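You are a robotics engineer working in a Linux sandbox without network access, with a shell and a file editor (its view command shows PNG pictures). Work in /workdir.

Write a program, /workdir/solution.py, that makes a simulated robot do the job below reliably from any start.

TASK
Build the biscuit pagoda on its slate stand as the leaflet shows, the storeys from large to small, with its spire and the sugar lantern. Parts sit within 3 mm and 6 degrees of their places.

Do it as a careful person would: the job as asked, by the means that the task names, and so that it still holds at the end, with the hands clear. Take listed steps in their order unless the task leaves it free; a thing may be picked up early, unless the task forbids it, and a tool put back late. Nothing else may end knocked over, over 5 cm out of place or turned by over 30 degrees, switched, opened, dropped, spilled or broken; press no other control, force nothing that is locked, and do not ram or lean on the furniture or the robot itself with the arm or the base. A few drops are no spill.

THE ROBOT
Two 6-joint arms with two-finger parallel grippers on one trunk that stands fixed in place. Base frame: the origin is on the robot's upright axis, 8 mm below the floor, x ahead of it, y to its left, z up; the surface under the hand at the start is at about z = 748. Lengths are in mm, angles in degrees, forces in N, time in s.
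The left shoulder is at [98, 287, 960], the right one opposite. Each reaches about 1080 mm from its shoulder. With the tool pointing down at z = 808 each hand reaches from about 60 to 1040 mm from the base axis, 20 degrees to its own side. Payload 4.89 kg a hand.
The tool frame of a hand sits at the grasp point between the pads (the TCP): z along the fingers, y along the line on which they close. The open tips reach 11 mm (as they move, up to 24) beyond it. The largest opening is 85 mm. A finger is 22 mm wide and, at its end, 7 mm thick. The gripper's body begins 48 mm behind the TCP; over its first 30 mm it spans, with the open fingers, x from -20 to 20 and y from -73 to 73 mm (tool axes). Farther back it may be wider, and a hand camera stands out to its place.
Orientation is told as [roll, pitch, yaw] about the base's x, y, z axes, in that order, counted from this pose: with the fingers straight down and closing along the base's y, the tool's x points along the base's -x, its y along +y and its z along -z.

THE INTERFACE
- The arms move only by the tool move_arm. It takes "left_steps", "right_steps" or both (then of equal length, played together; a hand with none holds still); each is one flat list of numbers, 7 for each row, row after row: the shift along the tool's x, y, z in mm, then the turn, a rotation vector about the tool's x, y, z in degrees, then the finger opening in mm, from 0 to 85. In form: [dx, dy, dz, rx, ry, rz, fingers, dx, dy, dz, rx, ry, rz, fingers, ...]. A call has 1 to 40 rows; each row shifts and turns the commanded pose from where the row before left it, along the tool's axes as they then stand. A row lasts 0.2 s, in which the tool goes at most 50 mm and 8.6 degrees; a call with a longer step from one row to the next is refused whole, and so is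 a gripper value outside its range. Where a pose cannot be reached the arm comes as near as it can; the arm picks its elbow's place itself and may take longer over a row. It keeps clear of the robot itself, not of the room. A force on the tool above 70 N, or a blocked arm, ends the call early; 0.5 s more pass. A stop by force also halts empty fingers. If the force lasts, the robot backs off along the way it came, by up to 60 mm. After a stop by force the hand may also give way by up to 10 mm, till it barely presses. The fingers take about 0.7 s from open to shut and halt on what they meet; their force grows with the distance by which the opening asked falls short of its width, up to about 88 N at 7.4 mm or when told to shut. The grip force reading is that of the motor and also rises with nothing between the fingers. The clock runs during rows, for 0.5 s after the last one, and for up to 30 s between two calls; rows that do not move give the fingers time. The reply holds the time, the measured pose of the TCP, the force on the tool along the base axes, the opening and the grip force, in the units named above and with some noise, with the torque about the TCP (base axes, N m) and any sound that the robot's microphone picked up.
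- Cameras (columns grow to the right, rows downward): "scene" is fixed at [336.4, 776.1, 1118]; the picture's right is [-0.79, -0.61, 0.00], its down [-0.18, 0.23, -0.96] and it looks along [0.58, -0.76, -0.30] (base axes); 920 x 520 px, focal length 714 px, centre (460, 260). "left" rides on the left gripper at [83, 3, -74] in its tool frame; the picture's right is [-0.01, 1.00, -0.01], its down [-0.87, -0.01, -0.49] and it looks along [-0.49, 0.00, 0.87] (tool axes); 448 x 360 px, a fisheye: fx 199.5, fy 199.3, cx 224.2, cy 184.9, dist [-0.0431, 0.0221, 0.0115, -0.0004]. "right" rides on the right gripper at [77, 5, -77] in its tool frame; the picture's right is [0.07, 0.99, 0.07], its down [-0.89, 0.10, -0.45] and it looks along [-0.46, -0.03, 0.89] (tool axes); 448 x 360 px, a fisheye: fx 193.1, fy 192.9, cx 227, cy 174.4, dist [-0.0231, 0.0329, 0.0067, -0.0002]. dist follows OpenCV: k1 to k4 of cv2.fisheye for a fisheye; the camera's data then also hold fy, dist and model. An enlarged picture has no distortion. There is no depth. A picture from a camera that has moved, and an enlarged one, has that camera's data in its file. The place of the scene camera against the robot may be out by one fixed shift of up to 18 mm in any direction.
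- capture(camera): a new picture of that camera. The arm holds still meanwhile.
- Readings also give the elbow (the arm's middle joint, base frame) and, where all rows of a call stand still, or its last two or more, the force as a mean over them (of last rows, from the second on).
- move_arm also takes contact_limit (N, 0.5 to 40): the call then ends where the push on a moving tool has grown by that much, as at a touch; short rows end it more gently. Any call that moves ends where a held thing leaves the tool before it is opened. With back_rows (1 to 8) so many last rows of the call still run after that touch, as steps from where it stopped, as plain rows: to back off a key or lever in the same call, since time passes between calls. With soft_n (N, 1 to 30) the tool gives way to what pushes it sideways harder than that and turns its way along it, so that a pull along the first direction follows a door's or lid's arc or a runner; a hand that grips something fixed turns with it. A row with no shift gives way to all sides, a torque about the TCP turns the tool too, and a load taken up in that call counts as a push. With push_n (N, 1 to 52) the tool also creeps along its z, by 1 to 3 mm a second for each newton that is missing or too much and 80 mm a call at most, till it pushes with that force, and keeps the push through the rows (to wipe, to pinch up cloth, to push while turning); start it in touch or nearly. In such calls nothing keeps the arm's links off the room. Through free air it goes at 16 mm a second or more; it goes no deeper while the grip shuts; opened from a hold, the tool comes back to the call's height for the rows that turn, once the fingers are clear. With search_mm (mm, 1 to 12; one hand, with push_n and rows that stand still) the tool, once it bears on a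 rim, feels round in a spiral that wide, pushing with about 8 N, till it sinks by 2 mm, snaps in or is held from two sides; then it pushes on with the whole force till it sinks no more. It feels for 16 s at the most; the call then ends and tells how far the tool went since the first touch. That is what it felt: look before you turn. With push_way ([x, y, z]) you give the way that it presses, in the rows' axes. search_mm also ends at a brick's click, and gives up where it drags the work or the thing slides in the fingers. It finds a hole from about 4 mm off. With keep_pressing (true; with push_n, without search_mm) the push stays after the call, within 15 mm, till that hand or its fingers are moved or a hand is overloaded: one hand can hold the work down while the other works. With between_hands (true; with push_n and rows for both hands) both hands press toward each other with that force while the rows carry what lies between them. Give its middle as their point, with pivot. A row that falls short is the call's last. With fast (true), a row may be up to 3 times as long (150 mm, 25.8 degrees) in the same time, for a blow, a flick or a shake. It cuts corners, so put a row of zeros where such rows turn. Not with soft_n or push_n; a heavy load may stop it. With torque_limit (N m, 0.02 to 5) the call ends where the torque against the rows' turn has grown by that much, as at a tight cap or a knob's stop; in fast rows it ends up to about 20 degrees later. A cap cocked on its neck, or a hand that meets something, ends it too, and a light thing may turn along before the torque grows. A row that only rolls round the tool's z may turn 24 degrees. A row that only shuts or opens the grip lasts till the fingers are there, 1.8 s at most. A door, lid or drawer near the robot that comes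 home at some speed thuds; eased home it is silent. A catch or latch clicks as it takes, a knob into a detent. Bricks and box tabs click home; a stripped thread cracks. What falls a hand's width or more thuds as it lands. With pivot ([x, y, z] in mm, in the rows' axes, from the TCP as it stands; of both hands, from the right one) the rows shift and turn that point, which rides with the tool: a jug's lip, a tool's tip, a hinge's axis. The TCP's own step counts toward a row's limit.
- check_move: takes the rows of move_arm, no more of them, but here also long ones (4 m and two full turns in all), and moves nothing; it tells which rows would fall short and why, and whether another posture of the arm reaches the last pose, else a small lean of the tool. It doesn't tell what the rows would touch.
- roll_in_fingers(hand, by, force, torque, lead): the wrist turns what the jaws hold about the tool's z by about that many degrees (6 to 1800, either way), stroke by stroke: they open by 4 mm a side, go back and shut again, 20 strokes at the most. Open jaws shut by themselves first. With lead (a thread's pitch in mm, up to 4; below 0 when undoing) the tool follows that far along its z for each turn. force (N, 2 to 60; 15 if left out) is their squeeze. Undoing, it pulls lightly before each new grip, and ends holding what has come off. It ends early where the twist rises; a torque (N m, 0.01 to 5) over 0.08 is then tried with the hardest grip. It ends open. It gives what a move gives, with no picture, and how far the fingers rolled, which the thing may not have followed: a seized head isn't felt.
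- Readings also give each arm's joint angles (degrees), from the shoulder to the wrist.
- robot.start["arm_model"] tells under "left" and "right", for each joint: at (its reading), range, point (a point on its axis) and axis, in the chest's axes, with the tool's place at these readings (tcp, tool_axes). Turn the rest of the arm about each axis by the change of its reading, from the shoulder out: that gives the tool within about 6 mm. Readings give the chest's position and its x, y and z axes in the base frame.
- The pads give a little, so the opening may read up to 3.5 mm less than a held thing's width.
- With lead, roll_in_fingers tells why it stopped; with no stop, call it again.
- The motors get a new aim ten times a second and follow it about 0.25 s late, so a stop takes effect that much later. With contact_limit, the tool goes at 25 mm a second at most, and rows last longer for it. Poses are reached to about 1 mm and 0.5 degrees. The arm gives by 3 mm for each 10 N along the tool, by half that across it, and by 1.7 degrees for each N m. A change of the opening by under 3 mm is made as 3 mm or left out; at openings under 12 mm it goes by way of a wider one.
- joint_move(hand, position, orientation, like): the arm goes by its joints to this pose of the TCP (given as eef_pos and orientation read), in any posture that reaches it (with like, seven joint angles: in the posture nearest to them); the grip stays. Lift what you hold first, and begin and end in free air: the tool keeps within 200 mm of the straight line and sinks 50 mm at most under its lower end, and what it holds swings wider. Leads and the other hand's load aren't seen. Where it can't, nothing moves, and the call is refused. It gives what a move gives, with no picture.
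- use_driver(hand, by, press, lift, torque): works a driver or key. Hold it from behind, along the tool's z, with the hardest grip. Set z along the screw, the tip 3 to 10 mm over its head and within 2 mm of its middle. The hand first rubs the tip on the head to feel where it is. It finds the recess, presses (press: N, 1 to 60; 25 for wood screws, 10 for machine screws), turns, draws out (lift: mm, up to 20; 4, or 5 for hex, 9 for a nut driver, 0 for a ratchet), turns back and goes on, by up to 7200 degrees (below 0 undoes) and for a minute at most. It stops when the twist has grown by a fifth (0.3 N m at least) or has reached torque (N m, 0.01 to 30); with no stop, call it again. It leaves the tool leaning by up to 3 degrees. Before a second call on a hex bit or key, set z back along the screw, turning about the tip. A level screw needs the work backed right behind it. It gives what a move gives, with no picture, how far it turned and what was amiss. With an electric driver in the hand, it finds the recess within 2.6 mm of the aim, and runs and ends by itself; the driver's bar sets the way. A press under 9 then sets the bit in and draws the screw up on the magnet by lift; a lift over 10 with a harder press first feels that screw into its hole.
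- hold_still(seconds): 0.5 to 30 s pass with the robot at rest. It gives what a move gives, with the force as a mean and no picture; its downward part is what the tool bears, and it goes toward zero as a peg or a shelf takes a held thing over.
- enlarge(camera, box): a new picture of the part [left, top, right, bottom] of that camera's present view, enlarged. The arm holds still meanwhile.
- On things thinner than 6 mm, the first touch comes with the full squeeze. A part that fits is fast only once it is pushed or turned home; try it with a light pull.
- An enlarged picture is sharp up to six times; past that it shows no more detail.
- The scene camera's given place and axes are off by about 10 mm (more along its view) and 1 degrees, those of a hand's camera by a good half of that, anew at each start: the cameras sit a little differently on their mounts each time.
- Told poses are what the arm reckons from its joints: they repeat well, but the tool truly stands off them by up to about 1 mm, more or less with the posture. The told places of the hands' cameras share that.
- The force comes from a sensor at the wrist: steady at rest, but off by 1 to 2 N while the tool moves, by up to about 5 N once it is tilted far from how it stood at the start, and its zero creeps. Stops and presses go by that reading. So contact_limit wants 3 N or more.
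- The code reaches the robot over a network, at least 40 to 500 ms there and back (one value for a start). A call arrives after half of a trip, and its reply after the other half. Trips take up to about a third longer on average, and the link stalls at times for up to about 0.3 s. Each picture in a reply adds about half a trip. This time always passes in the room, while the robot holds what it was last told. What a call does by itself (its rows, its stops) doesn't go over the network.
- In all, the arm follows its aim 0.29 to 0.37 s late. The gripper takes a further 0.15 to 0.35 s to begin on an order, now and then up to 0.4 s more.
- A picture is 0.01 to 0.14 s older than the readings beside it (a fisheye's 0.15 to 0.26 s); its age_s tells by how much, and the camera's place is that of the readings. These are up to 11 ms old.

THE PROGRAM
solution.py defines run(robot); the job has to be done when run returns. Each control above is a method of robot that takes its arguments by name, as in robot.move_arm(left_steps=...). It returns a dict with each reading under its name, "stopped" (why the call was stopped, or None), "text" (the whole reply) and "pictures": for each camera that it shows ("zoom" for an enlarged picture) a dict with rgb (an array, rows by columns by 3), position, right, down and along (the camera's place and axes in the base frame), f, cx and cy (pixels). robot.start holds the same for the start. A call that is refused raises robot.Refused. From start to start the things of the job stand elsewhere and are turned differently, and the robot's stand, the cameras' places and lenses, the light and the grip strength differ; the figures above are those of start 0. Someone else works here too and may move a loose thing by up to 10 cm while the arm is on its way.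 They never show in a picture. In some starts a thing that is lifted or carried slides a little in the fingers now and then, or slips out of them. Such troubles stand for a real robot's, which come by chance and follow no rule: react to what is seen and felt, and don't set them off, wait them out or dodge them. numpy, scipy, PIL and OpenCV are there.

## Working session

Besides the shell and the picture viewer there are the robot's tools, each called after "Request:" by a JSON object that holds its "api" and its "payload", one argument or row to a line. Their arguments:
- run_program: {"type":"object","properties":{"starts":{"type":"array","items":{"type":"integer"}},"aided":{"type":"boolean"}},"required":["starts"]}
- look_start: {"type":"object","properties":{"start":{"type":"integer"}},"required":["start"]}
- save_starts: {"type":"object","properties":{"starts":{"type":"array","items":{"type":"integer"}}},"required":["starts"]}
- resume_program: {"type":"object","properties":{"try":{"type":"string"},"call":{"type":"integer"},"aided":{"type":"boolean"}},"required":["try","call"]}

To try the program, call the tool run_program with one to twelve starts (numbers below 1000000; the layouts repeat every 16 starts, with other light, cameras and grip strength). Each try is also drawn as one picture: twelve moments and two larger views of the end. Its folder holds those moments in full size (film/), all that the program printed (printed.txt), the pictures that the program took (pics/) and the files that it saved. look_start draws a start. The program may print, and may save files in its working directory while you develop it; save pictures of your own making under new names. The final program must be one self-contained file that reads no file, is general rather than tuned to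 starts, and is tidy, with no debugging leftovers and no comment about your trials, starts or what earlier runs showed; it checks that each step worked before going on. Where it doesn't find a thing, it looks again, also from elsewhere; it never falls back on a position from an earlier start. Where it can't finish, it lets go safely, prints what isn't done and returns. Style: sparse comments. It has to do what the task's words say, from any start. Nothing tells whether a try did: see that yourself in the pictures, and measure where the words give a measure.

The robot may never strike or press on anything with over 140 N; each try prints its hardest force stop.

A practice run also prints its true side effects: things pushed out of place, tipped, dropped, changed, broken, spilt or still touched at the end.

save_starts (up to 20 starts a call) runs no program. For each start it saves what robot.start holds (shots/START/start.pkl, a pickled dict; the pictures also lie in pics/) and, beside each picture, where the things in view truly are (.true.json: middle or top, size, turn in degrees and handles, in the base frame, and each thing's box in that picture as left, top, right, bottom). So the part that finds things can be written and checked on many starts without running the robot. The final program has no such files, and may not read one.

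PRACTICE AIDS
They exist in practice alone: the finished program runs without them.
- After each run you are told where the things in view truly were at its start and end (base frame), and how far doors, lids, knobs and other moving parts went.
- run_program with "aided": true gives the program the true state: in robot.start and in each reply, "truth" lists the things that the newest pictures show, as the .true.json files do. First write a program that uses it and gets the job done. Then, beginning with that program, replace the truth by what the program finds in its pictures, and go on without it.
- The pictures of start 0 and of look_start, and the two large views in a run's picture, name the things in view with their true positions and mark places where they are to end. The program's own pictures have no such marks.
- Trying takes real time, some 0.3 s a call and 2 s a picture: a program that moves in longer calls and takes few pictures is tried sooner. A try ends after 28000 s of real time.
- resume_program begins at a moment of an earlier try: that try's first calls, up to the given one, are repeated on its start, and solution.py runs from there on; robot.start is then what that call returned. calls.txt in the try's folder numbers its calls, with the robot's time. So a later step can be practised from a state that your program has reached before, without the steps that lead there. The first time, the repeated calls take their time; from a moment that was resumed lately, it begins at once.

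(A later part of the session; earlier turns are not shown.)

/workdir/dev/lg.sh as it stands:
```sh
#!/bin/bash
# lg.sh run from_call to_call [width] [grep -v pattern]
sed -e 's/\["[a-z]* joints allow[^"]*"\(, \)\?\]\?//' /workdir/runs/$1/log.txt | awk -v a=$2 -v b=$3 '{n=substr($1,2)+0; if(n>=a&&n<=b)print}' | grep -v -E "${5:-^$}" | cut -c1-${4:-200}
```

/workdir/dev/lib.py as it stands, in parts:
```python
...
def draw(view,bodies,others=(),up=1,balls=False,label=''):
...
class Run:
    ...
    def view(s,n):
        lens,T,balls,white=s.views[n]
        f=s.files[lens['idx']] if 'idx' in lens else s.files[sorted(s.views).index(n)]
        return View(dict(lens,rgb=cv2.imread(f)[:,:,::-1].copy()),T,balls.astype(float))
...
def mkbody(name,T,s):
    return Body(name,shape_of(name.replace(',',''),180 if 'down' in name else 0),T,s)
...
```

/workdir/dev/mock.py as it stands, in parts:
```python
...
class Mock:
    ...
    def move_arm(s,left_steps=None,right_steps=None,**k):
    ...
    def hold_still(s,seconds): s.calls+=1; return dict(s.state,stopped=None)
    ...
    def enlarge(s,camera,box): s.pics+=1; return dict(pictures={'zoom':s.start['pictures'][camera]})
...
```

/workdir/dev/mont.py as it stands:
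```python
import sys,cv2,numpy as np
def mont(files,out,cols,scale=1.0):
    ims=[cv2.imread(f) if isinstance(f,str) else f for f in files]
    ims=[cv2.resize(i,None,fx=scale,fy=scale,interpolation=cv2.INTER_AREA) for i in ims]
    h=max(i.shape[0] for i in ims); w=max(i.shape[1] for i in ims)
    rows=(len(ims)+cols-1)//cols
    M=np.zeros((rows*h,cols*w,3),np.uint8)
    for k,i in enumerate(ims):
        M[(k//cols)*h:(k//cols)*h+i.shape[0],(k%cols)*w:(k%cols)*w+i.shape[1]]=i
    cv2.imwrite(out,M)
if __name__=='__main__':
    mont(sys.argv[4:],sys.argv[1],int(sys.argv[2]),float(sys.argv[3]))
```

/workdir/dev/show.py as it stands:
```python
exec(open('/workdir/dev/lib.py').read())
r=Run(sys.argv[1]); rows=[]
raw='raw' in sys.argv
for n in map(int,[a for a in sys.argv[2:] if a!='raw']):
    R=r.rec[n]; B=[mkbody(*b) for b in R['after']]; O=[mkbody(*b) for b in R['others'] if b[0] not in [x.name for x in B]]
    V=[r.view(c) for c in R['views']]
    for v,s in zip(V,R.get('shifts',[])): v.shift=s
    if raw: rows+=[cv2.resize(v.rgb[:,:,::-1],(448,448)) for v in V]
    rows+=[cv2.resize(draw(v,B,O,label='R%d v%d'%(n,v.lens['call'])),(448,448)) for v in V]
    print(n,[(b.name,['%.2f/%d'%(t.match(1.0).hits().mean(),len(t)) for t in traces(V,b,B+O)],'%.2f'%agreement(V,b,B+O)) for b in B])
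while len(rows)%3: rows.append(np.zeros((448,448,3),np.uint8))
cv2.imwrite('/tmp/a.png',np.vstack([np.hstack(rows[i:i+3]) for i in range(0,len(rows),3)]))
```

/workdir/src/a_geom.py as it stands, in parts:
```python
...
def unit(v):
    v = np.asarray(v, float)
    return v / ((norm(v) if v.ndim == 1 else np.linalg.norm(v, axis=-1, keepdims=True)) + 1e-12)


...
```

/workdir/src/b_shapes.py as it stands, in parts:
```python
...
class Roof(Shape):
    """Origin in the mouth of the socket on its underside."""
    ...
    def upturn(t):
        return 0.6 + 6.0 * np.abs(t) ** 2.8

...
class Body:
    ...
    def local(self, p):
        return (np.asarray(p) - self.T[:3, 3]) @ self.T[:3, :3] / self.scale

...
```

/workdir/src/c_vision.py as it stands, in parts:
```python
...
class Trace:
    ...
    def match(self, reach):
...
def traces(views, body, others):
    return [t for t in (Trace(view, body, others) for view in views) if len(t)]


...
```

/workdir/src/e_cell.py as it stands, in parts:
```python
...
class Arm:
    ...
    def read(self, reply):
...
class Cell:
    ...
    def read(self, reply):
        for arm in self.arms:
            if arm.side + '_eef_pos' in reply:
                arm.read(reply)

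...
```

View /workdir/runs/012_start3/film.png

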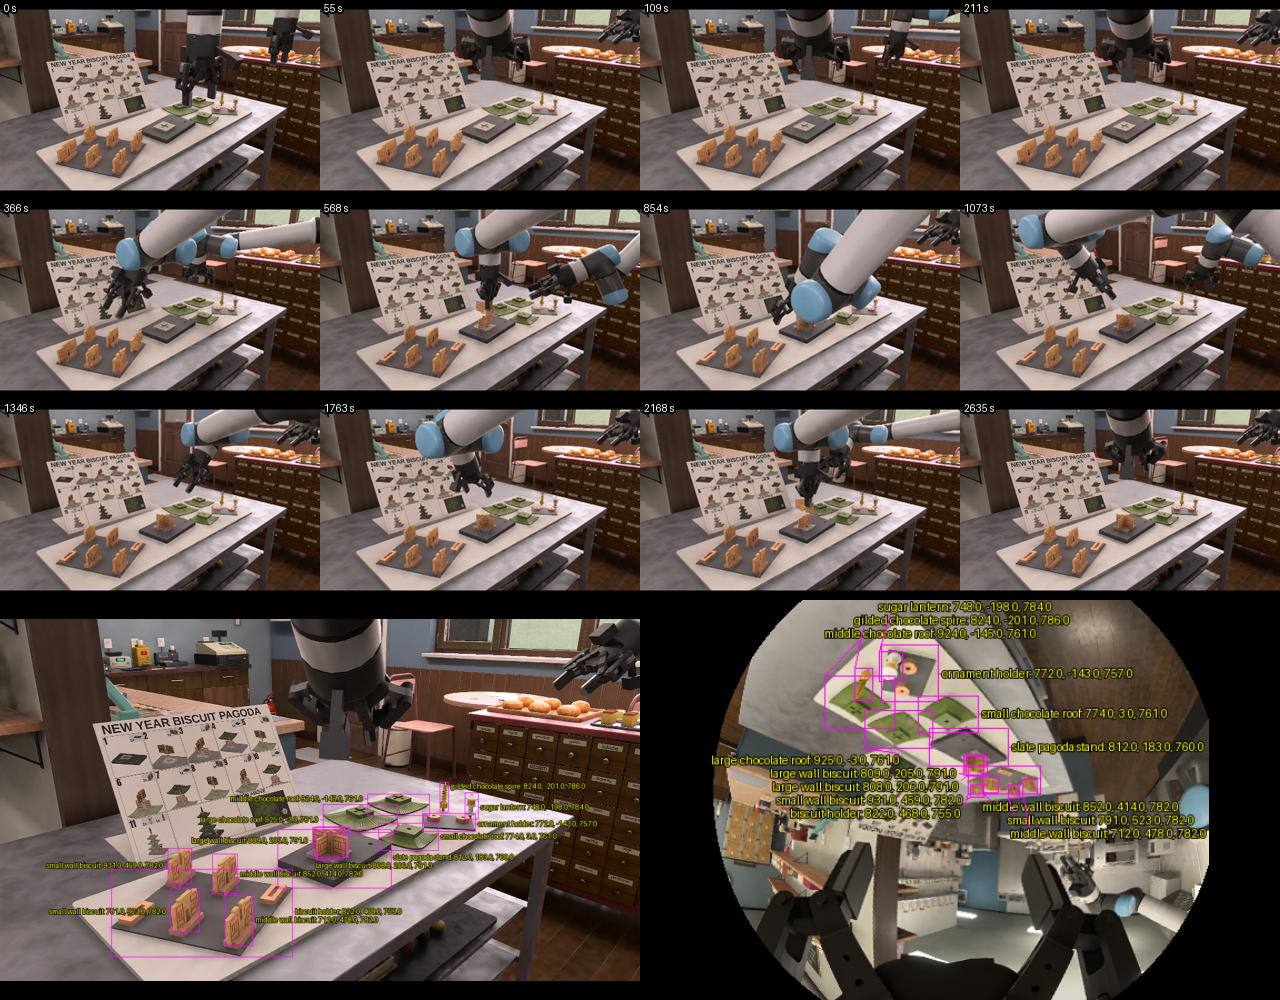

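```bash
cd /workdir && grep -E "R[0-9]+ refine" runs/012_start0/log.txt | head -2 | cut -c1-60;  grep -E "R[0-9]+ refine" runs/012_start3/log.txt | head -7 | cut -c1-60; grep "= measure" runs/012_start3/log.txt | head -7 | cut -c1-200 | sed 's/large wall, slot//'; python dev/show.py 012_start0 $(grep -E "R[0-9]+ refine" runs/012_start0/log.txt | head -1 | sed 's/.* R\([0-9]*\) refine.*/\1/') raw
```

```text
[241 543] R24 refine [237, 240, 241] large wall, slot up 0.2
[245 547] R26 refine [244, 245] large wall, slot up 1.00 1.0
[220 460] R24 refine [216, 219, 220] large wall, slot up 0.3
[225 465] R26 refine [224, 225] large wall, slot up 0.51 0.1
[245 494] R28 refine [244, 245] large wall, slot up 0.39 0.0
[271 544] R33 refine [267, 270, 271] large wall, slot down 0
[275 548] R35 refine [274, 275] large wall, slot down 0.19 0
[285 562] R37 refine [281, 284, 285] large wall, slot down 0
[289 565] R39 refine [288, 289] large wall, slot down 0.64 0
[220 460] = measure  up True [216, 219, 220] q 0.82 0.98 rel [-0.23  0.79 19.85] [ 0.02 -0.15 -0.08] hold [-0.03  1.47 22.82] [-179.96   -0.09  179.92]
[225 465] = measure  up True [224, 225] q 0.71 0.98 rel [ 0.08 -0.86  9.36] [-0.06 -0.16 -0.04] hold [-0.01  1.33 22.8 ] [179.98  -0.09 179.88]
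[245 494] = measure  up True [244, 245] q 0.66 0.99 rel [0.2  0.41 0.25] [ 0.26 -0.02 -0.07] hold [ 12.57  89.49 404.8 ] [ 154.62  -42.05 -144.88]
[271 544] = measure  down True [267, 270, 271] q 0.78 0.98 0.72 rel [-0.39  2.18 64.35] [0.25 0.2  0.17] hold [-17.91   1.97  22.19] [-179.8    -0.35  179.75]
[275 548] = measure  down True [274, 275] q 0.77 0.98 0.79 rel [-0.6   0.05 54.1 ] [-0.28  0.05  0.05] hold [-17.38   1.87  22.36] [-179.93   -0.49  179.86]
[285 562] = measure  down True [281, 284, 285] q 0.81 0.98 0.69 rel [ 0.35 -0.29 53.81] [-0.19 -0.    0.15] hold [-18.07   1.97  22.05] [-179.85   -0.43  179.78]
[289 565] = measure  down True [288, 289] q 0.80 0.98 0.77 rel [-0.64  0.29 53.67] [-0.02  0.39 -0.45] hold [-17.38   1.82  22.24] [179.92  -0.52 179.86]
24 [('large wall, slot up', ['0.73/192', '0.73/26', '0.59/64'], '0.70'), ('slate stand', ['0.99/152', '0.96/134', '0.97/113'], '0.97')]
```

View /tmp/a.png

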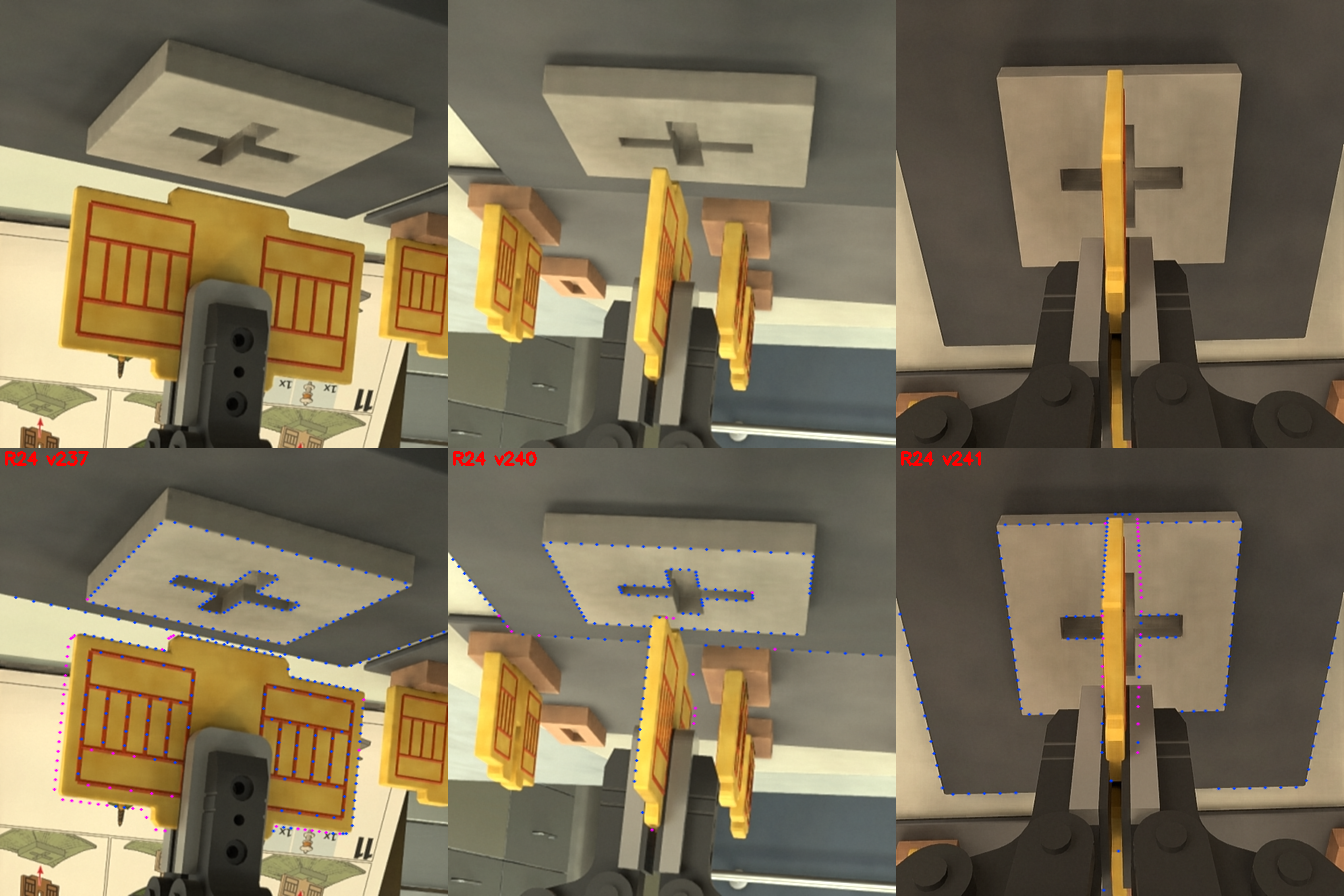

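```bash
cd /workdir && grep -B1 "< seize" runs/012_start10/log.txt | grep mv | sed 's/.* w //' | tr '\n' '|'; cat > dev/ex3.py <<'E'
import numpy as np, pickle
def run(robot):
    def mv(rows): return robot.move_arm(left_steps=[float(x) for r in rows for x in r])
    def still(w,n=3): return mv([[0]*6+[w]]*n)
    f=lambda a:'%.1f/%.0f'%(a['left_width'],a['left_finger_force'])
    mv([[0,0,-10,0,0,0,20.7]]*5)
    o=[]
    for w in np.arange(3,9.1,0.25):
        still(14); o.append('%.2f:'%w+f(still(w)))
    print('empty',*o)
    still(20.7); mv([[0,0,5,0,0,0,20.7]]*10)
    for w in (7,6.5,6.2,6,5.7,5.4,5.1,4.8,4.5,4.2,3.9):
        o=[]
        for pre in (10,10,10,14,14,20.7,20.7):
            still(pre); a=still(w); o.append(f(a))
            if a['left_finger_force']>45: print(w,*o); return
        print(w,*o)
E
cp dev/ex3.py solution.py
```

```text
2.3 6.8 15.6  |2.3 6.0 31.3  |42.8 48.5 20.7  |2.3 6.8 15.2  |2.3 6.8 13.7  |42.8 48.5 19.9  |2.3 6.0 30.9  |2.3 6.5 31.0  |
```

Request:
{"api": "resume_program", "payload": {
  "try": "012_start0",
  "call": 227
}}

```text
start 0: the program ran to its end; ended at 739 s after 127 calls; force stops 0; side effects: pagoda walla is still touched; picture: runs/013_start0/film.png
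truly, at the start (base frame, mm): slate pagoda stand middle [799.0, 161.0, 771.0], turned -105.0 degrees; large wall biscuit middle [745.0, 346.0, 793.0], turned 76.0 degrees; large chocolate roof middle [908.0, -77.0, 772.0], turned 176.0 degrees; large wall biscuit middle [950.0, 421.0, 793.0], turned 76.0 degrees; middle wall biscuit middle [863.0, 443.0, 793.0], turned 76.0 degrees; small wall biscuit middle [775.0, 465.0, 793.0], turned 76.0 degrees; middle chocolate roof middle [888.0, -216.0, 772.0], turned 169.0 degrees; small wall biscuit middle [833.0, 324.0, 793.0], turned 76.0 degrees; small chocolate roof middle [732.0, -56.0, 772.0], turned 36.0 degrees; middle wall biscuit middle [920.0, 302.0, 793.0], turned 76.0 degrees; gilded chocolate spire middle [652.0, -166.0, 785.0], turned 119.0 degrees; sugar lantern middle [821.0, -284.0, 791.0], turned -80.0 degrees; ornament holder middle [756.0, -200.0, 767.0], turned -90.0 degrees; biscuit holder middle [848.0, 383.0, 766.0], turned -104.0 degrees
truly, at the end (base frame, mm): slate pagoda stand middle [799.0, 161.0, 771.0], turned -105.0 degrees; large wall biscuit middle [745.0, 346.0, 793.0], turned 76.0 degrees; large chocolate roof middle [908.0, -77.0, 772.0], turned 176.0 degrees; large wall biscuit middle [950.0, 421.0, 793.0], turned 76.0 degrees; middle wall biscuit middle [863.0, 443.0, 793.0], turned 76.0 degrees; small wall biscuit middle [776.0, 465.0, 793.0], turned 76.0 degrees; middle chocolate roof middle [888.0, -216.0, 772.0], turned 169.0 degrees; small wall biscuit middle [833.0, 324.0, 793.0], turned 76.0 degrees; small chocolate roof middle [732.0, -56.0, 772.0], turned 36.0 degrees; middle wall biscuit middle [920.0, 302.0, 793.0], turned 76.0 degrees; gilded chocolate spire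 middle [652.0, -166.0, 785.0], turned 119.0 degrees; sugar lantern middle [821.0, -284.0, 791.0], turned -80.0 degrees; biscuit holder middle [848.0, 383.0, 766.0], turned -104.0 degrees; ornament holder middle [756.0, -200.0, 767.0], turned -90.0 degrees; white prep board middle [830.0, 149.0, 754.0], turned -90.0 degrees; leaflet middle [1147.0, 130.0, 880.0], turned -87.0 degrees
empty 3.00:3.6/0 3.25:3.6/0 3.50:3.2/0 3.75:4.4/0 4.00:3.2/0 4.25:4.4/0 4.50:4.8/0 4.75:4.0/0 5.00:6.1/0 5.25:5.5/1 5.50:5.1/0 5.75:6.5/0 6.00:5.1/0 6.25:6.5/0 6.50:7.2/0 6.75:6.5/0 7.00:7.2/1 7.25:6.5/0 7.50:6.8/0 7.75:7.6/0 8.00:7.2/0 8.25:8.4/0 8.50:8.4/0 8.75:8.7/0 9.00:9.7/0
7 7.2/0 6.5/3 6.5/2 6.8/0 6.5/2 7.2/0 6.8/2
6.5 6.5/6 6.5/5 7.2/0 6.5/3 7.2/0 6.5/2 7.2/0
6.2 6.5/8 6.5/8 6.8/0 6.5/9 6.8/0 6.5/8 6.8/1
6 6.8/0 6.5/3 6.5/3 6.5/10 6.8/1 6.5/9 6.8/0
5.7 6.5/6 6.5/6 6.8/0 6.5/8 6.8/0 6.5/9 6.8/1
5.4 6.5/11 4.8/76
```

```bash
cd /workdir && cat > dev/ex3.py <<'E'
import numpy as np, pickle
def run(robot):
    def mv(rows,**k): return robot.move_arm(left_steps=[float(x) for r in rows for x in r],**k)
    def still(w,n=3): return mv([[0]*6+[w]]*n)
    f=lambda a:'%.1f/%.0f'%(a['left_width'],a['left_finger_force'])
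    mv([[0,0,-10,0,0,0,20.7]]*5)
    print('empty',f(still(0,6)))
    mv([[0,0,0,0,0,7.5,40]]*12)
    mv([[0,0,5,0,0,0,40]]*5)
    o=[];n=0
    for i in range(16):
        a=mv([[0,0,0.5,0,0,0,40]]+[[0]*6+[40]]*3); o.append('%.1f:%.1f'%(a['left_eef_pos'][2],a['left_ft_force'][2]))
        if a['left_ft_force'][2]>4: break
    print(*o,a['left_width'],a['left_eef_pos'])
    a=mv([[0,0,-2.5,0,0,0,44]]+[[0]*6+[44]]*3); print(a['left_eef_pos'],a['left_ft_force'])
    for w in (33.5,33,32.5,32,31.5,31,30.5,30,29,28):
        o=[]
        for k in range(3):
            still(42); a=still(w); b=robot.hold_still(seconds=8); o+=[f(a),f(b),'|']
        still(42); o.append('check '+f(still(32.7)))
        print(w,*o,b['left_ft_force'])
        if w==32.5: robot.enlarge(camera='left',box=[120,120,330,330])
    robot.enlarge(camera='left',box=[120,120,330,330])
    still(44); mv([[0,0,-10,0,0,0,44]]*5)
E
cp dev/ex3.py solution.py
```

```text
(no output)
```

Request:
{"api": "resume_program", "payload": {
  "try": "012_start0",
  "call": 227
}}

```text
start 0: the program ran to its end; ended at 958 s after 134 calls; force stops 0; side effects: none; picture: runs/014_start0/film.png
truly, at the start (base frame, mm): slate pagoda stand middle [799.0, 161.0, 771.0], turned -105.0 degrees; large wall biscuit middle [745.0, 346.0, 793.0], turned 76.0 degrees; large chocolate roof middle [908.0, -77.0, 772.0], turned 176.0 degrees; large wall biscuit middle [950.0, 421.0, 793.0], turned 76.0 degrees; middle wall biscuit middle [863.0, 443.0, 793.0], turned 76.0 degrees; small wall biscuit middle [775.0, 465.0, 793.0], turned 76.0 degrees; middle chocolate roof middle [888.0, -216.0, 772.0], turned 169.0 degrees; small wall biscuit middle [833.0, 324.0, 793.0], turned 76.0 degrees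; small chocolate roof middle [732.0, -56.0, 772.0], turned 36.0 degrees; middle wall biscuit middle [920.0, 302.0, 793.0], turned 76.0 degrees; gilded chocolate spire middle [652.0, -166.0, 785.0], turned 119.0 degrees; sugar lantern middle [821.0, -284.0, 791.0], turned -80.0 degrees; ornament holder middle [756.0, -200.0, 767.0], turned -90.0 degrees; biscuit holder middle [848.0, 383.0, 766.0], turned -104.0 degrees
truly, at the end (base frame, mm): slate pagoda stand middle [799.0, 161.0, 771.0], turned -105.0 degrees; large wall biscuit middle [745.0, 346.0, 793.0], turned 76.0 degrees; large chocolate roof middle [908.0, -77.0, 772.0], turned 176.0 degrees; large wall biscuit middle [950.0, 421.0, 793.0], turned 76.0 degrees; middle wall biscuit middle [863.0, 443.0, 793.0], turned 76.0 degrees; small wall biscuit middle [775.0, 465.0, 793.0], turned 76.0 degrees; middle chocolate roof middle [888.0, -216.0, 772.0], turned 169.0 degrees; small wall biscuit middle [833.0, 324.0, 793.0], turned 76.0 degrees; small chocolate roof middle [732.0, -56.0, 772.0], turned 36.0 degrees; middle wall biscuit middle [920.0, 302.0, 793.0], turned 76.0 degrees; gilded chocolate spire middle [652.0, -166.0, 785.0], turned 119.0 degrees; sugar lantern middle [821.0, -284.0, 791.0], turned -80.0 degrees; biscuit holder middle [848.0, 383.0, 766.0], turned -104.0 degrees; ornament holder middle [756.0, -200.0, 767.0], turned -90.0 degrees; white prep board middle [830.0, 149.0, 754.0], turned -90.0 degrees; leaflet middle [1147.0, 130.0, 880.0], turned -87.0 degrees
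empty 0.0/70
839.8:0.7 839.8:0.8 838.9:1.0 838.9:0.9 837.7:0.5 837.7:0.6 836.7:0.3 836.7:0.6 835.8:0.5 835.8:0.6 835.2:1.0 835.2:1.9 834.9:2.7 834.9:2.9 834.8:4.7 40.1 [950.1, 421.3, 834.8]
[951.0, 420.7, 835.2] [0.1, -0.2, 0.4]
33.5 34.0/0 34.0/1 | 34.0/0 34.0/0 | 34.0/0 34.0/0 | check 34.0/4 [0.7, 0.1, 0.6]
33 33.6/7 33.6/7 | 34.0/3 34.0/3 | 33.6/6 33.6/6 | check 33.6/8 [0.0, -0.3, 0.4]
32.5 33.6/8 33.6/8 | 33.6/9 33.6/9 | 33.6/9 33.6/9 | check 34.0/3 [0.1, 0.0, 0.2]
32 33.6/12 33.6/11 | 33.6/9 33.6/9 | 33.6/9 33.6/9 | check 34.0/4 [-0.2, 0.0, 0.2]
31.5 33.6/12 33.6/12 | 33.6/18 33.6/19 | 33.6/12 33.6/13 | check 34.0/5 [-0.1, -0.2, 0.2]
31 33.6/17 33.6/18 | 33.6/18 33.6/18 | 33.6/17 33.6/17 | check 34.0/6 [-0.1, -0.7, 0.4]
30.5 33.2/23 33.2/23 | 33.6/20 33.6/19 | 33.2/23 33.2/23 | check 33.6/8 [-0.2, -0.7, 0.0]
30 33.2/24 33.2/24 | 33.2/24 33.2/23 | 33.2/24 33.2/23 | check 33.6/7 [0.3, -0.7, -0.2]
29 32.5/33 32.5/33 | 32.5/31 32.5/31 | 32.5/31 32.5/31 | check 33.2/4 [0.0, -0.4, 0.6]
28 31.5/35 31.5/35 | 31.5/29 31.5/28 | 31.5/32 31.5/32 | check 32.9/0 [-0.3, -0.2, 3.0]
```

```bash
cd /workdir && grep -E "= measure|< insert" runs/012_start10/log.txt | sed 's/= measure//; s/wall, slot //; s/True \[[0-9, ]*\]//; s/  */ /g' | awk '{print}' | cut -c1-150 | head -64
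```

```text
[219 474] large up q 0.94 0.95 rel [-0.13 0.68 18.08] [-0.14 0.07 -0.2 ] hold [ 0.7 0.04 22.89] [ 179.82 -0.3 -179.92]
[223 478] large up q 0.96 0.98 rel [-0.52 -0.27 9.29] [-0.06 0.1 0.21] hold [ 0.73 0.25 22.6 ] [ 179.9 -0.32 -179.84]
[235 496] < insert True cpu 0.1
[243 512] large up q 0.94 0.98 rel [ 0.19 -0.15 0.22] [-0.21 0.07 0.01] hold [-77.98 21.69 503.83] [-141.12 30.53 57.91]
[270 567] large down q 0.85 0.96 0.92 rel [-0.81 0.43 65.45] [ 0.47 0.24 -0.3 ] hold [-17.4 0.14 29.98] [-179.63 -20.18 -179.83]
[274 571] large down q 0.81 0.98 0.95 rel [-0.43 -0.11 54.43] [-0.64 0.03 0.07] hold [-17.28 0.09 29.78] [ 179.76 -20.17 -179.9 ]
[305 622] < insert True cpu 0.1
[313 637] large down q 0.80 0.90 0.92 rel [ 0.15 -0.3 0.07] [-0.04 -0.12 0.15] hold [-80.76 19. 503.67] [-142.95 -32.62 125.34]
[337 682] large roof q 0.70 0.93 0.88 rel [ 0.44 0.6 17.66] [-0.54 -0.17 0.27] hold [ 4.24 -0.22 40.05] [179.53 -11.75 179.93]
[341 686] large roof q 0.70 0.96 0.85 rel [0.4 1.12 9.26] [ 0.08 0.24 -0.23] hold [ 3.66 0.59 39.87] [ 179.53 -11.76 -179.92]
[348 697] large roof q 0.66 0.94 0.86 rel [ 0.12 -0.9 8.86] [-0.07 -0.24 -0.12] hold [ 3.61 0.26 40.27] [179.61 -11.78 179.95]
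[353 702] large roof q 0.73 0.95 0.76 rel [ 0.05 -0.6 8.42] [ 0.29 -0.24 -0.16] hold [ 2.89 0.03 40.92] [179.76 -11.27 179.99]
[360 712] large roof q 0.67 0.95 0.90 rel [-1.32 0.35 8.99] [-0.22 0.4 0.26] hold [ 4.12 0.22 39.96] [179.55 -11.7 179.92]
[375 740] large roof q 0.67 0.94 0.88 rel [-0.23 -0.51 18.63] [ 0.18 -0.42 -0.08] hold [ 4.29 0.11 39.92] [179.79 -11.28 179.71]
[379 744] large roof q 0.67 1.00 0.85 rel [ 0.36 -0.65 8.45] [ 0.08 0.02 -0.12] hold [ 4.22 0.02 40.21] [179.68 -11.72 179.74]
[396 770] < insert True cpu 0.1
[404 786] large roof q 0.53 0.80 0.55 rel [-0.27 1.25 0.04] [-1.03 -0.25 -0.82] hold [-61.07 -48.8 464.44] [ 133.14 -17.02 -106.02]
[429 836] middle up q 0.95 0.86 rel [-2.14 0.88 21.11] [ 0.42 -0.36 -1.28] hold [ 0.28 -0.12 22.4 ] [-179.88 0.22 -179.96]
[433 840] middle up q 0.96 0.80 rel [ 0.21 -0.21 9. ] [-0.02 -0.62 -0.32] hold [ 0.29 -0.31 23. ] [-179.92 0.58 -179.99]
[440 849] middle up q 0.95 0.81 rel [-0.65 0. 8.41] [-0.02 0.66 0.26] hold [ 0.25 -0.12 22.92] [-179.92 0.19 -179.95]
[451 865] < insert True cpu 0.0
[459 879] middle up q 0.96 0.80 rel [ 0.85 -0.09 0.21] [ 0.23 0.19 -0.3 ] hold [-129.17 20.89 458.8 ] [ 141.16 -31. -122.63]
[483 926] middle down q 0.97 0.86 0.92 rel [-0.72 0.84 64.84] [-0.18 0.25 0.46] hold [-17.79 0.46 23.02] [-179.93 -0.55 179.81]
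[487 930] middle down q 0.93 0.91 0.94 rel [ 0.11 -0.57 55.26] [-0.14 0.19 -0.03] hold [-18.2 -0.11 23.14] [179.72 -0.7 179.8 ]
[496 943] middle down q 0.91 0.82 0.94 rel [ 0.16 -0.24 54.74] [-0.14 -0.34 0.08] hold [-18.15 0.07 23.15] [179.92 -0.66 179.71]
[512 972] < insert True cpu 0.0
[520 986] middle down q 0.92 0.82 0.89 rel [-0.01 -0.09 0.13] [ 0.19 0.01 -0.37] hold [-128.72 20.76 460.13] [-142.32 -32.61 124.76]
[544 1034] middle roof q 0.72 0.96 0.96 rel [ 1.01 1.08 18.42] [-0.7 -0.1 -0.33] hold [ 5.9 -0.17 39.73] [ 179.53 -11.8 -179.91]
[548 1038] middle roof q 0.78 1.00 0.96 rel [0.46 0.52 9.31] [ 0.2 0.37 -0.06] hold [ 5.73 0.33 39.7 ] [179.4 -12.07 179.89]
[557 1054] middle roof q 0.71 0.95 0.94 rel [-0.55 -0.06 8.42] [ 0.11 -0.24 0.26] hold [ 5.95 0.08 39.74] [179.49 -11.97 180. ]
[570 1074] < insert True cpu 0.0
[578 1091] middle roof q 0.77 0.91 0.85 rel [ 0.05 -0.87 -0.05] [ 0.45 -0.27 0.59] hold [-108.58 -51.51 417.42] [ 134.99 -17.78 -106.87]
[601 1136] small up q 0.74 0.89 rel [ 1.34 0.62 19.71] [ 0.05 -0.45 0.89] hold [-4.25 -0.09 20.98] [-179.74 30.31 -180. ]
[605 1140] small up q 0.82 0.84 rel [0.14 0.52 8.54] [ 0.03 -0.2 0.75] hold [-5.17 0.28 20.88] [-179.97 30.77 179.08]
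[614 1154] small up q 0.79 0.81 rel [-1.18 -0.89 9.08] [ 0.5 0.22 -0.76] hold [-4.19 -0.09 20.85] [-179.11 30.34 179.69]
[618 1157] small up q 0.80 0.81 rel [-0.17 0.38 8.56] [-0.5 0.37 0.82] hold [-4.93 0.45 21.16] [179.99 30.41 179.04]
[627 1171] small up q 0.85 0.85 rel [-0.23 0.24 8.96] [-1.14 -0.14 -1.21] hold [-4.22 0.27 21.14] [ 179.64 30.1 -179.71]
[641 1192] small up q 0.74 0.85 rel [ 0.51 -0.78 18.69] [ 0.83 -0.04 0.23] hold [-4.57 -0.16 21.03] [-179.87 30.21 -179.91]
[645 1196] small up q 0.82 0.83 rel [-0.11 0.5 8.83] [ 0.4 -0.4 1.05] hold [-4.75 0.54 21.01] [-180. 30.46 178.96]
[654 1209] small up q 0.82 0.82 rel [-0.16 0.23 9.24] [ 0.28 0.18 -0.76] hold [-4.54 0.29 20.63] [-179.12 30.38 179.76]
[658 1212] small up q 0.79 0.83 rel [-0.15 0.35 9.1 ] [-0.47 -0.33 0.35] hold [-4.56 0.51 20.9 ] [179.94 30.5 179.04]
[668 1227] < insert True cpu 0.0
[676 1243] small up q 0.83 0.71 rel [ 0.35 -0.04 0.35] [-0.48 0.04 -0.36] hold [-178.37 19.52 415.38] [-141.54 30.71 57.61]
[702 1294] small down q 0.88 0.79 0.87 rel [ 0.08 0.85 64.06] [ 0.26 0.34 -0.25] hold [-22.01 0.6 23.34] [-179.88 0.06 -179.78]
[706 1297] small down q 0.77 0.87 0.89 rel [-0.26 -0.52 55.3 ] [-0.41 -0.17 -0.36] hold [-21.54 0.18 23.01] [ 179.65 0.16 -179.9 ]
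[715 1312] small down q 0.87 0.85 0.85 rel [ 0.41 0.01 53.97] [ 0.09 -0.14 0.23] hold [-22.33 0.5 23.24] [-179.84 0.13 -179.8 ]
[719 1315] small down q 0.82 0.87 0.86 rel [-1.14 -0.55 55. ] [-0.42 0.06 0.23] hold [-21.8 0.25 22.87] [ 179.65 -0.07 -179.96]
[728 1329] small down q 0.89 0.83 0.75 rel [ 0.57 0.61 54.65] [1.09 0.23 0.03] hold [-21.97 0.74 23.38] [-179.44 -0.04 179.79]
[742 1351] small down q 0.85 0.78 0.86 rel [ 0.27 -0.71 64.97] [-0.33 -0.19 -0.29] hold [-22.35 0.43 23.06] [-179.76 0.08 -179.8 ]
[746 1355] small down q 0.80 0.83 0.89 rel [-0.72 -0.81 55. ] [-0.84 0.2 -0.03] hold [-21.67 -0.03 22.86] [ 179.63 0.09 -179.82]
[755 1368] small down q 0.86 0.83 0.83 rel [ 0.38 0.73 54.74] [ 0.72 -0.15 0.23] hold [-22.49 0.52 23.28] [-179.71 0.04 -179.89]
[759 1372] small down q 0.81 0.87 0.86 rel [-0.73 -0.81 55.02] [-0.35 0.09 -0.41] hold [-21.66 0.21 22.88] [ 179.62 0. -179.91]
[768 1386] small down q 0.89 0.84 0.84 rel [ 0.29 0.61 54.62] [0.21 0.04 0.06] hold [-22.56 0.53 23.01] [-179.82 0.05 -179.75]
[782 1408] small down q 0.89 0.78 0.74 rel [-0.99 0.22 64.85] [0.83 0.01 0.26] hold [-22.16 0.75 23.42] [-179.19 0.08 179.97]
[786 1412] small down q 0.90 0.86 0.76 rel [-0.15 -0.22 54.79] [0.05 0.12 0.8 ] hold [-21.93 0.67 23.38] [-179.08 -0.22 179.38]
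[822 1470] < insert False cpu 0.2
[831 1487] small down q 0.86 0.78 0.86 rel [-0.62 -0.89 66.05] [-0.74 -0.21 -0.92] hold [-22.24 0.4 23.19] [-179.86 0.09 -179.71]
[836 1492] small down q 0.81 0.85 0.89 rel [-1. 0.32 55.12] [-0.62 0.24 -0.02] hold [-21.66 0.41 22.81] [ 179.65 0.05 -179.87]
[845 1507] small down q 0.88 0.83 0.85 rel [ 0.36 -0.29 54.34] [0.36 0.06 0.13] hold [-22.19 0.56 23.13] [-179.86 0.03 -179.83]
[849 1510] small down q 0.83 0.89 0.85 rel [-0.72 -0.39 55.18] [-0.33 -0.26 0.07] hold [-21.7 0.21 22.83] [ 179.64 -0.06 -179.92]
[858 1526] small down q 0.89 0.84 0.85 rel [ 0.26 0.63 54.71] [0.13 0.31 0.61] hold [-22.41 0.45 22.95] [179.91 -0.23 179.68]
[875 1552] small down q 0.87 0.80 0.84 rel [-0.1 -0.39 64.27] [ 0.25 -0.24 -0.71] hold [-22.19 0.51 23.13] [-179.88 0.02 -179.78]
[879 1556] small down q 0.84 0.88 0.86 rel [-0.92 -0.26 55.32] [-0.2 0.04 0.37] hold [-21.81 0.11 23.02] [179.68 -0.16 179.99]
[889 1571] small down q 0.91 0.79 0.77 rel [-0.14 1.07 54.85] [0.64 0.03 0.26] hold [-22.13 0.87 23.24] [-179.48 -0.15 179.65]
```

```bash
cd /workdir && dev/lg.sh 012_start10 786 823 130 '> lower|track|refine|measure' | sed 's/ mv l//; s/ w 2.3.*//' | head -48; dev/lg.sh 012_start10 276 306 130 '> lower|track|refine|measure|mv l 3  ' | sed 's/ mv l//; s/ w 2.3.*//'
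```

```text
[787 1414]  1 4 [817.3, 42.7, 1008.5] [-1.0, 0.1, -12.3] F [-0.2, 0.6, -0.1]
[787 1414] < align [817.28  43.14 953.76] [-178.95    0.02  167.9 ] cpu 1.5
[787 1414] > insert left small wall, slot down [817.28  43.14 953.76] [-178.95    0.02  167.9 ]
[789 1417]  2 4 [817.1, 42.6, 1006.3] [-1.0, 0.1, -12.3] F [-0.2, 0.7, 0.1]
[790 1418] < lower True cpu 0.0
[791 1419]  3  [817.7, 43.3, 1006.2] [-1.0, 0.1, -12.3] F [-0.4, 0.5, 0.0]
[792 1421]  3  [817.7, 43.3, 1006.2] [-1.0, 0.1, -12.3] F [-0.3, 0.6, 0.2]
[793 1422]  3  [816.3, 43.2, 1006.3] [-1.0, 0.1, -12.3] F [-0.1, -0.1, 0.4]
[794 1424]  3  [817.8, 43.7, 1006.3] [-1.0, 0.1, -12.3] F [-0.5, 0.3, -0.1]
[795 1425]  3  [816.9, 42.9, 1006.2] [-1.0, 0.1, -12.3] F [-0.5, 0.2, 0.0]
[796 1426]  3  [816.9, 42.9, 1006.1] [-1.0, 0.1, -12.3] F [-0.4, 0.1, 0.0]
[797 1428]  3  [817.4, 43.5, 1006.1] [-1.0, 0.1, -12.3] F [-0.6, 0.2, -0.1]
[798 1430]  8 4 [818.1, 43.2, 1002.4] [-1.0, 0.1, -12.3] F [-0.3, 0.6, 0.6]
[799 1432] < lower True cpu 0.0
[800 1436]  15 4 [817.7, 42.6, 981.1] [-1.0, 0.1, -12.3] F [-0.5, 0.2, 0.5]
[801 1437] < lower True cpu 0.0
[802 1438]  3  [817.7, 42.6, 981.1] [-1.0, 0.1, -12.3] F [-0.4, 0.1, 0.5]
[803 1440]  3  [817.0, 43.2, 981.4] [-1.0, 0.1, -12.3] F [-0.2, 0.3, 0.4]
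[804 1441]  3  [816.9, 43.1, 981.3] [-1.0, 0.1, -12.3] F [-0.2, 0.1, 0.6]
[805 1442]  3  [817.5, 43.9, 981.3] [-1.0, 0.1, -12.3] F [-0.5, -0.1, 0.5]
[806 1444]  3  [817.8, 42.5, 981.2] [-1.0, 0.1, -12.3] F [-0.7, 0.1, 0.5]
[807 1445]  3  [817.5, 43.9, 981.5] [-1.0, 0.1, -12.3] F [-0.3, 0.5, 0.4]
[808 1447]  3  [816.9, 43.0, 981.3] [-1.0, 0.1, -12.3] F [-0.1, 0.9, 0.2]
[809 1450]  9 4 [816.9, 43.0, 976.9] [-1.0, 0.1, -12.3] F [-0.9, 0.9, 0.0]
[810 1451] < lower True cpu 0.0
[811 1454]  11 4 [817.2, 41.9, 960.4] [-1.0, 0.1, -12.3] F [-0.7, 0.4, 0.5]
[812 1455] < lower True cpu 0.0
[813 1456]  3  [817.0, 43.3, 960.7] [-1.0, 0.1, -12.3] F [-0.7, 0.1, 0.0]
[814 1458]  3  [817.0, 43.3, 960.6] [-1.0, 0.1, -12.3] F [-0.7, 0.3, 0.0]
[815 1459]  3  [817.7, 42.7, 960.2] [-1.0, 0.1, -12.3] F [-0.6, 0.6, 0.4]
[816 1461]  3  [817.7, 42.7, 960.3] [-1.0, 0.1, -12.3] F [-0.4, 0.6, 0.5]
[817 1462]  3  [817.6, 44.1, 960.6] [-1.0, 0.1, -12.3] F [-0.5, 0.3, 0.1]
[818 1464]  3  [816.9, 43.3, 960.1] [-1.0, 0.1, -12.3] F [-0.5, 0.1, 0.3]
[819 1465]  3  [817.7, 42.8, 960.1] [-1.0, 0.1, -12.3] F [-0.4, 0.5, 0.6]
[820 1467]  7 4 [818.0, 42.7, 958.2] [-1.1, -0.1, -12.3] F [-0.6, 0.3, 3.8]
[821 1468] < lower False cpu 0.0
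[822 1470]  5  [817.0, 43.3, 958.0] [-1.0, 0.1, -12.3] F [0.0, 0.7, 0.7]
[822 1470] < insert False cpu 0.2
[823 1475]  21 8 [816.5, 42.7, 1019.8] [-1.0, 0.1, -12.3] F [-0.2, 0.8, 0.5]
[823 1475] > align left small wall, slot down
[277 575]  2 4 [813.2, 45.9, 873.3] [-0.1, -20.1, -11.5] F [-0.6, -0.3, -0.8]
[278 576] < lower True cpu 0.0
[283 585]  9 4 [812.8, 46.2, 868.6] [-0.1, -20.1, -11.5] F [-0.2, -0.3, -0.9]
[284 586] < lower True cpu 0.0
[285 590]  15 4 [812.4, 46.5, 847.0] [-0.1, -20.1, -11.5] F [-0.4, 0.3, -0.2]
[286 591] < lower True cpu 0.0
[295 605]  8 4 [813.3, 45.8, 843.4] [-0.1, -20.1, -11.5] F [-0.1, -0.1, -0.9]
[296 606] < lower True cpu 0.0
[297 610]  12 4 [812.9, 46.1, 826.9] [-0.1, -20.1, -11.5] F [-0.3, 0.1, -0.4]
[298 611] < lower True cpu 0.0
[302 618]  8 4 [812.9, 46.2, 822.5] [-0.1, -20.1, -11.5] F [-0.2, 0.0, -0.4]
[303 619] < lower True cpu 0.0
[304 620]  5 4 [813.0, 46.2, 820.0] [-0.1, -20.1, -11.5] F [0.3, 0.3, 1.8]
[305 622] < lower False cpu 0.0
[305 622] < insert True cpu 0.1
[305 622] > let_go left
```

```bash
cd /workdir && cat > dev/t8.py <<'E'
exec(open('/workdir/dev/lib.py').read())
import collections
S=collections.defaultdict(list)
for d in sys.argv[1:]:
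  r=Run(d)
  for R in r.rec:
    if R['kind']!='refine' and len(R['views'])<2: continue
    B=[mkbody(*b) for b in R['after']]
    if not any('roof' in b.name for b in B[:1]): continue
    O=[mkbody(*b) for b in R['others'] if b[0] not in [x.name for x in B]]
    V=[r.view(c) for c in R['views']]
    for v,s in zip(V,R.get('shifts',[])): v.shift=s
    b=B[0]
    for t in traces(V,b,B+O):
        t.match(2.0); L=t.local; far=np.abs(L[:,:2]).max(1); near=np.abs(L[:,:2]).min(1)
        side=np.c_[np.sign(L[:,:2])*(np.abs(L[:,:2])>far[:,None]-0.3),0*far]
        sight=unit(b.local(t.view.eye)-L)
        gs=(t.slope*(side@b.T[:3,:3].T)).sum(1); gz=t.slope@b.T[:3,2]
        for i in range(len(L)):
            if t.offsets[i,0]>100: continue
            if far[i]>40: k='eave_low' if L[i,2]<Roof.upturn(near[i]/b.shape.half)+1.9 else 'eave_up'; k+='_%d'%int(near[i]/b.shape.half*2.99)
            elif far[i]>23: k='block_top' if L[i,2]>25.3 else 'upright'
            else: continue
            S[k].append((gs[i],gz[i],t.offsets[i,0]))
for k in sorted(S):
    a=np.array(S[k]); sg=np.sign(a[:,0]+a[:,1]*(-1 if 'low' in k else 1)); a*=sg[:,None]; ang=np.degrees(np.arctan2(a[:,1],a[:,0]))
    print(k,len(a),' '.join('%d:%.2f±%.2f(%d)'%(c,np.median(a[m,2]),np.median(np.abs(a[m,2]-np.median(a[m,2]))),m.sum()) for c in range(-80,140,20) for m in [np.abs(ang-c)<10] if m.sum()>12))
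E
OMP_NUM_THREADS=1 python dev/t8.py 012_start10 009_start10
```

```text
block_top 5215 -40:-0.11±0.10(125) -20:0.35±0.08(23) 20:-0.04±0.41(865) 40:0.07±0.19(35) 60:0.30±0.38(954) 80:0.03±0.47(1096) 100:0.07±0.22(1116) 120:0.47±0.28(169)
eave_low_0 1294 -80:0.49±0.43(699) -60:-0.07±0.20(95) -40:-0.04±0.17(49) -20:0.13±0.15(451)
eave_low_1 1320 -80:0.57±0.46(716) -60:0.01±0.27(101) -40:0.04±0.22(45) -20:0.03±0.24(458)
eave_low_2 1256 -80:0.44±0.49(668) -60:-0.01±0.32(114) -40:0.05±0.25(28) -20:-0.15±0.45(430) 0:-1.08±0.14(16)
eave_up_0 1543 0:0.06±0.06(24) 20:0.01±0.10(86) 40:-0.24±0.34(874) 60:-0.02±0.27(556)
eave_up_1 1808 0:0.05±0.06(24) 20:-0.03±0.08(155) 40:-0.19±0.27(1051) 60:-0.06±0.21(394) 80:0.20±0.33(184)
eave_up_2 2040 0:0.04±0.06(24) 20:-0.08±0.13(707) 40:-0.16±0.26(434) 60:-0.19±0.25(69) 80:-0.13±0.35(806)
upright 923 0:-0.17±0.43(923)
```

```bash
cd /workdir && grep -E "refine.*\] large roof" runs/012_start10/log.txt | cut -c1-50 | tr '\n' ' '; cat > /tmp/t.py <<'E'
exec(open('/workdir/dev/lib.py').read())
r=Run('009_start10'); R=r.rec[42]; B=[mkbody(*b) for b in R['after']]; V=[r.view(c) for c in R['views']]
for v,s in zip(V,R['shifts']): v.shift=s
a=[draw(v,B[:1],B[1:],up=3) for v in V]
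cv2.imwrite('/tmp/a.png',np.vstack([a[0][600:980],a[1][600:980],a[2][220:480]]))
E
python /tmp/t.py
```

```text
[337 682] R42 refine [333, 336, 337] large roof 0. [341 686] R44 refine [340, 341] large roof 0.78 0. [348 697] R46 refine [344, 347, 348] large roof 0. [353 702] R48 refine [352, 353] large roof 0.58 0. [360 712] R50 refine [356, 359, 360] large roof 0. [375 740] R53 refine [371, 374, 375] large roof 0. [379 744] R55 refine [378, 379] large roof 0.23 0. [404 786] R57 refine [403, 404] large roof 2.45 0. 
```

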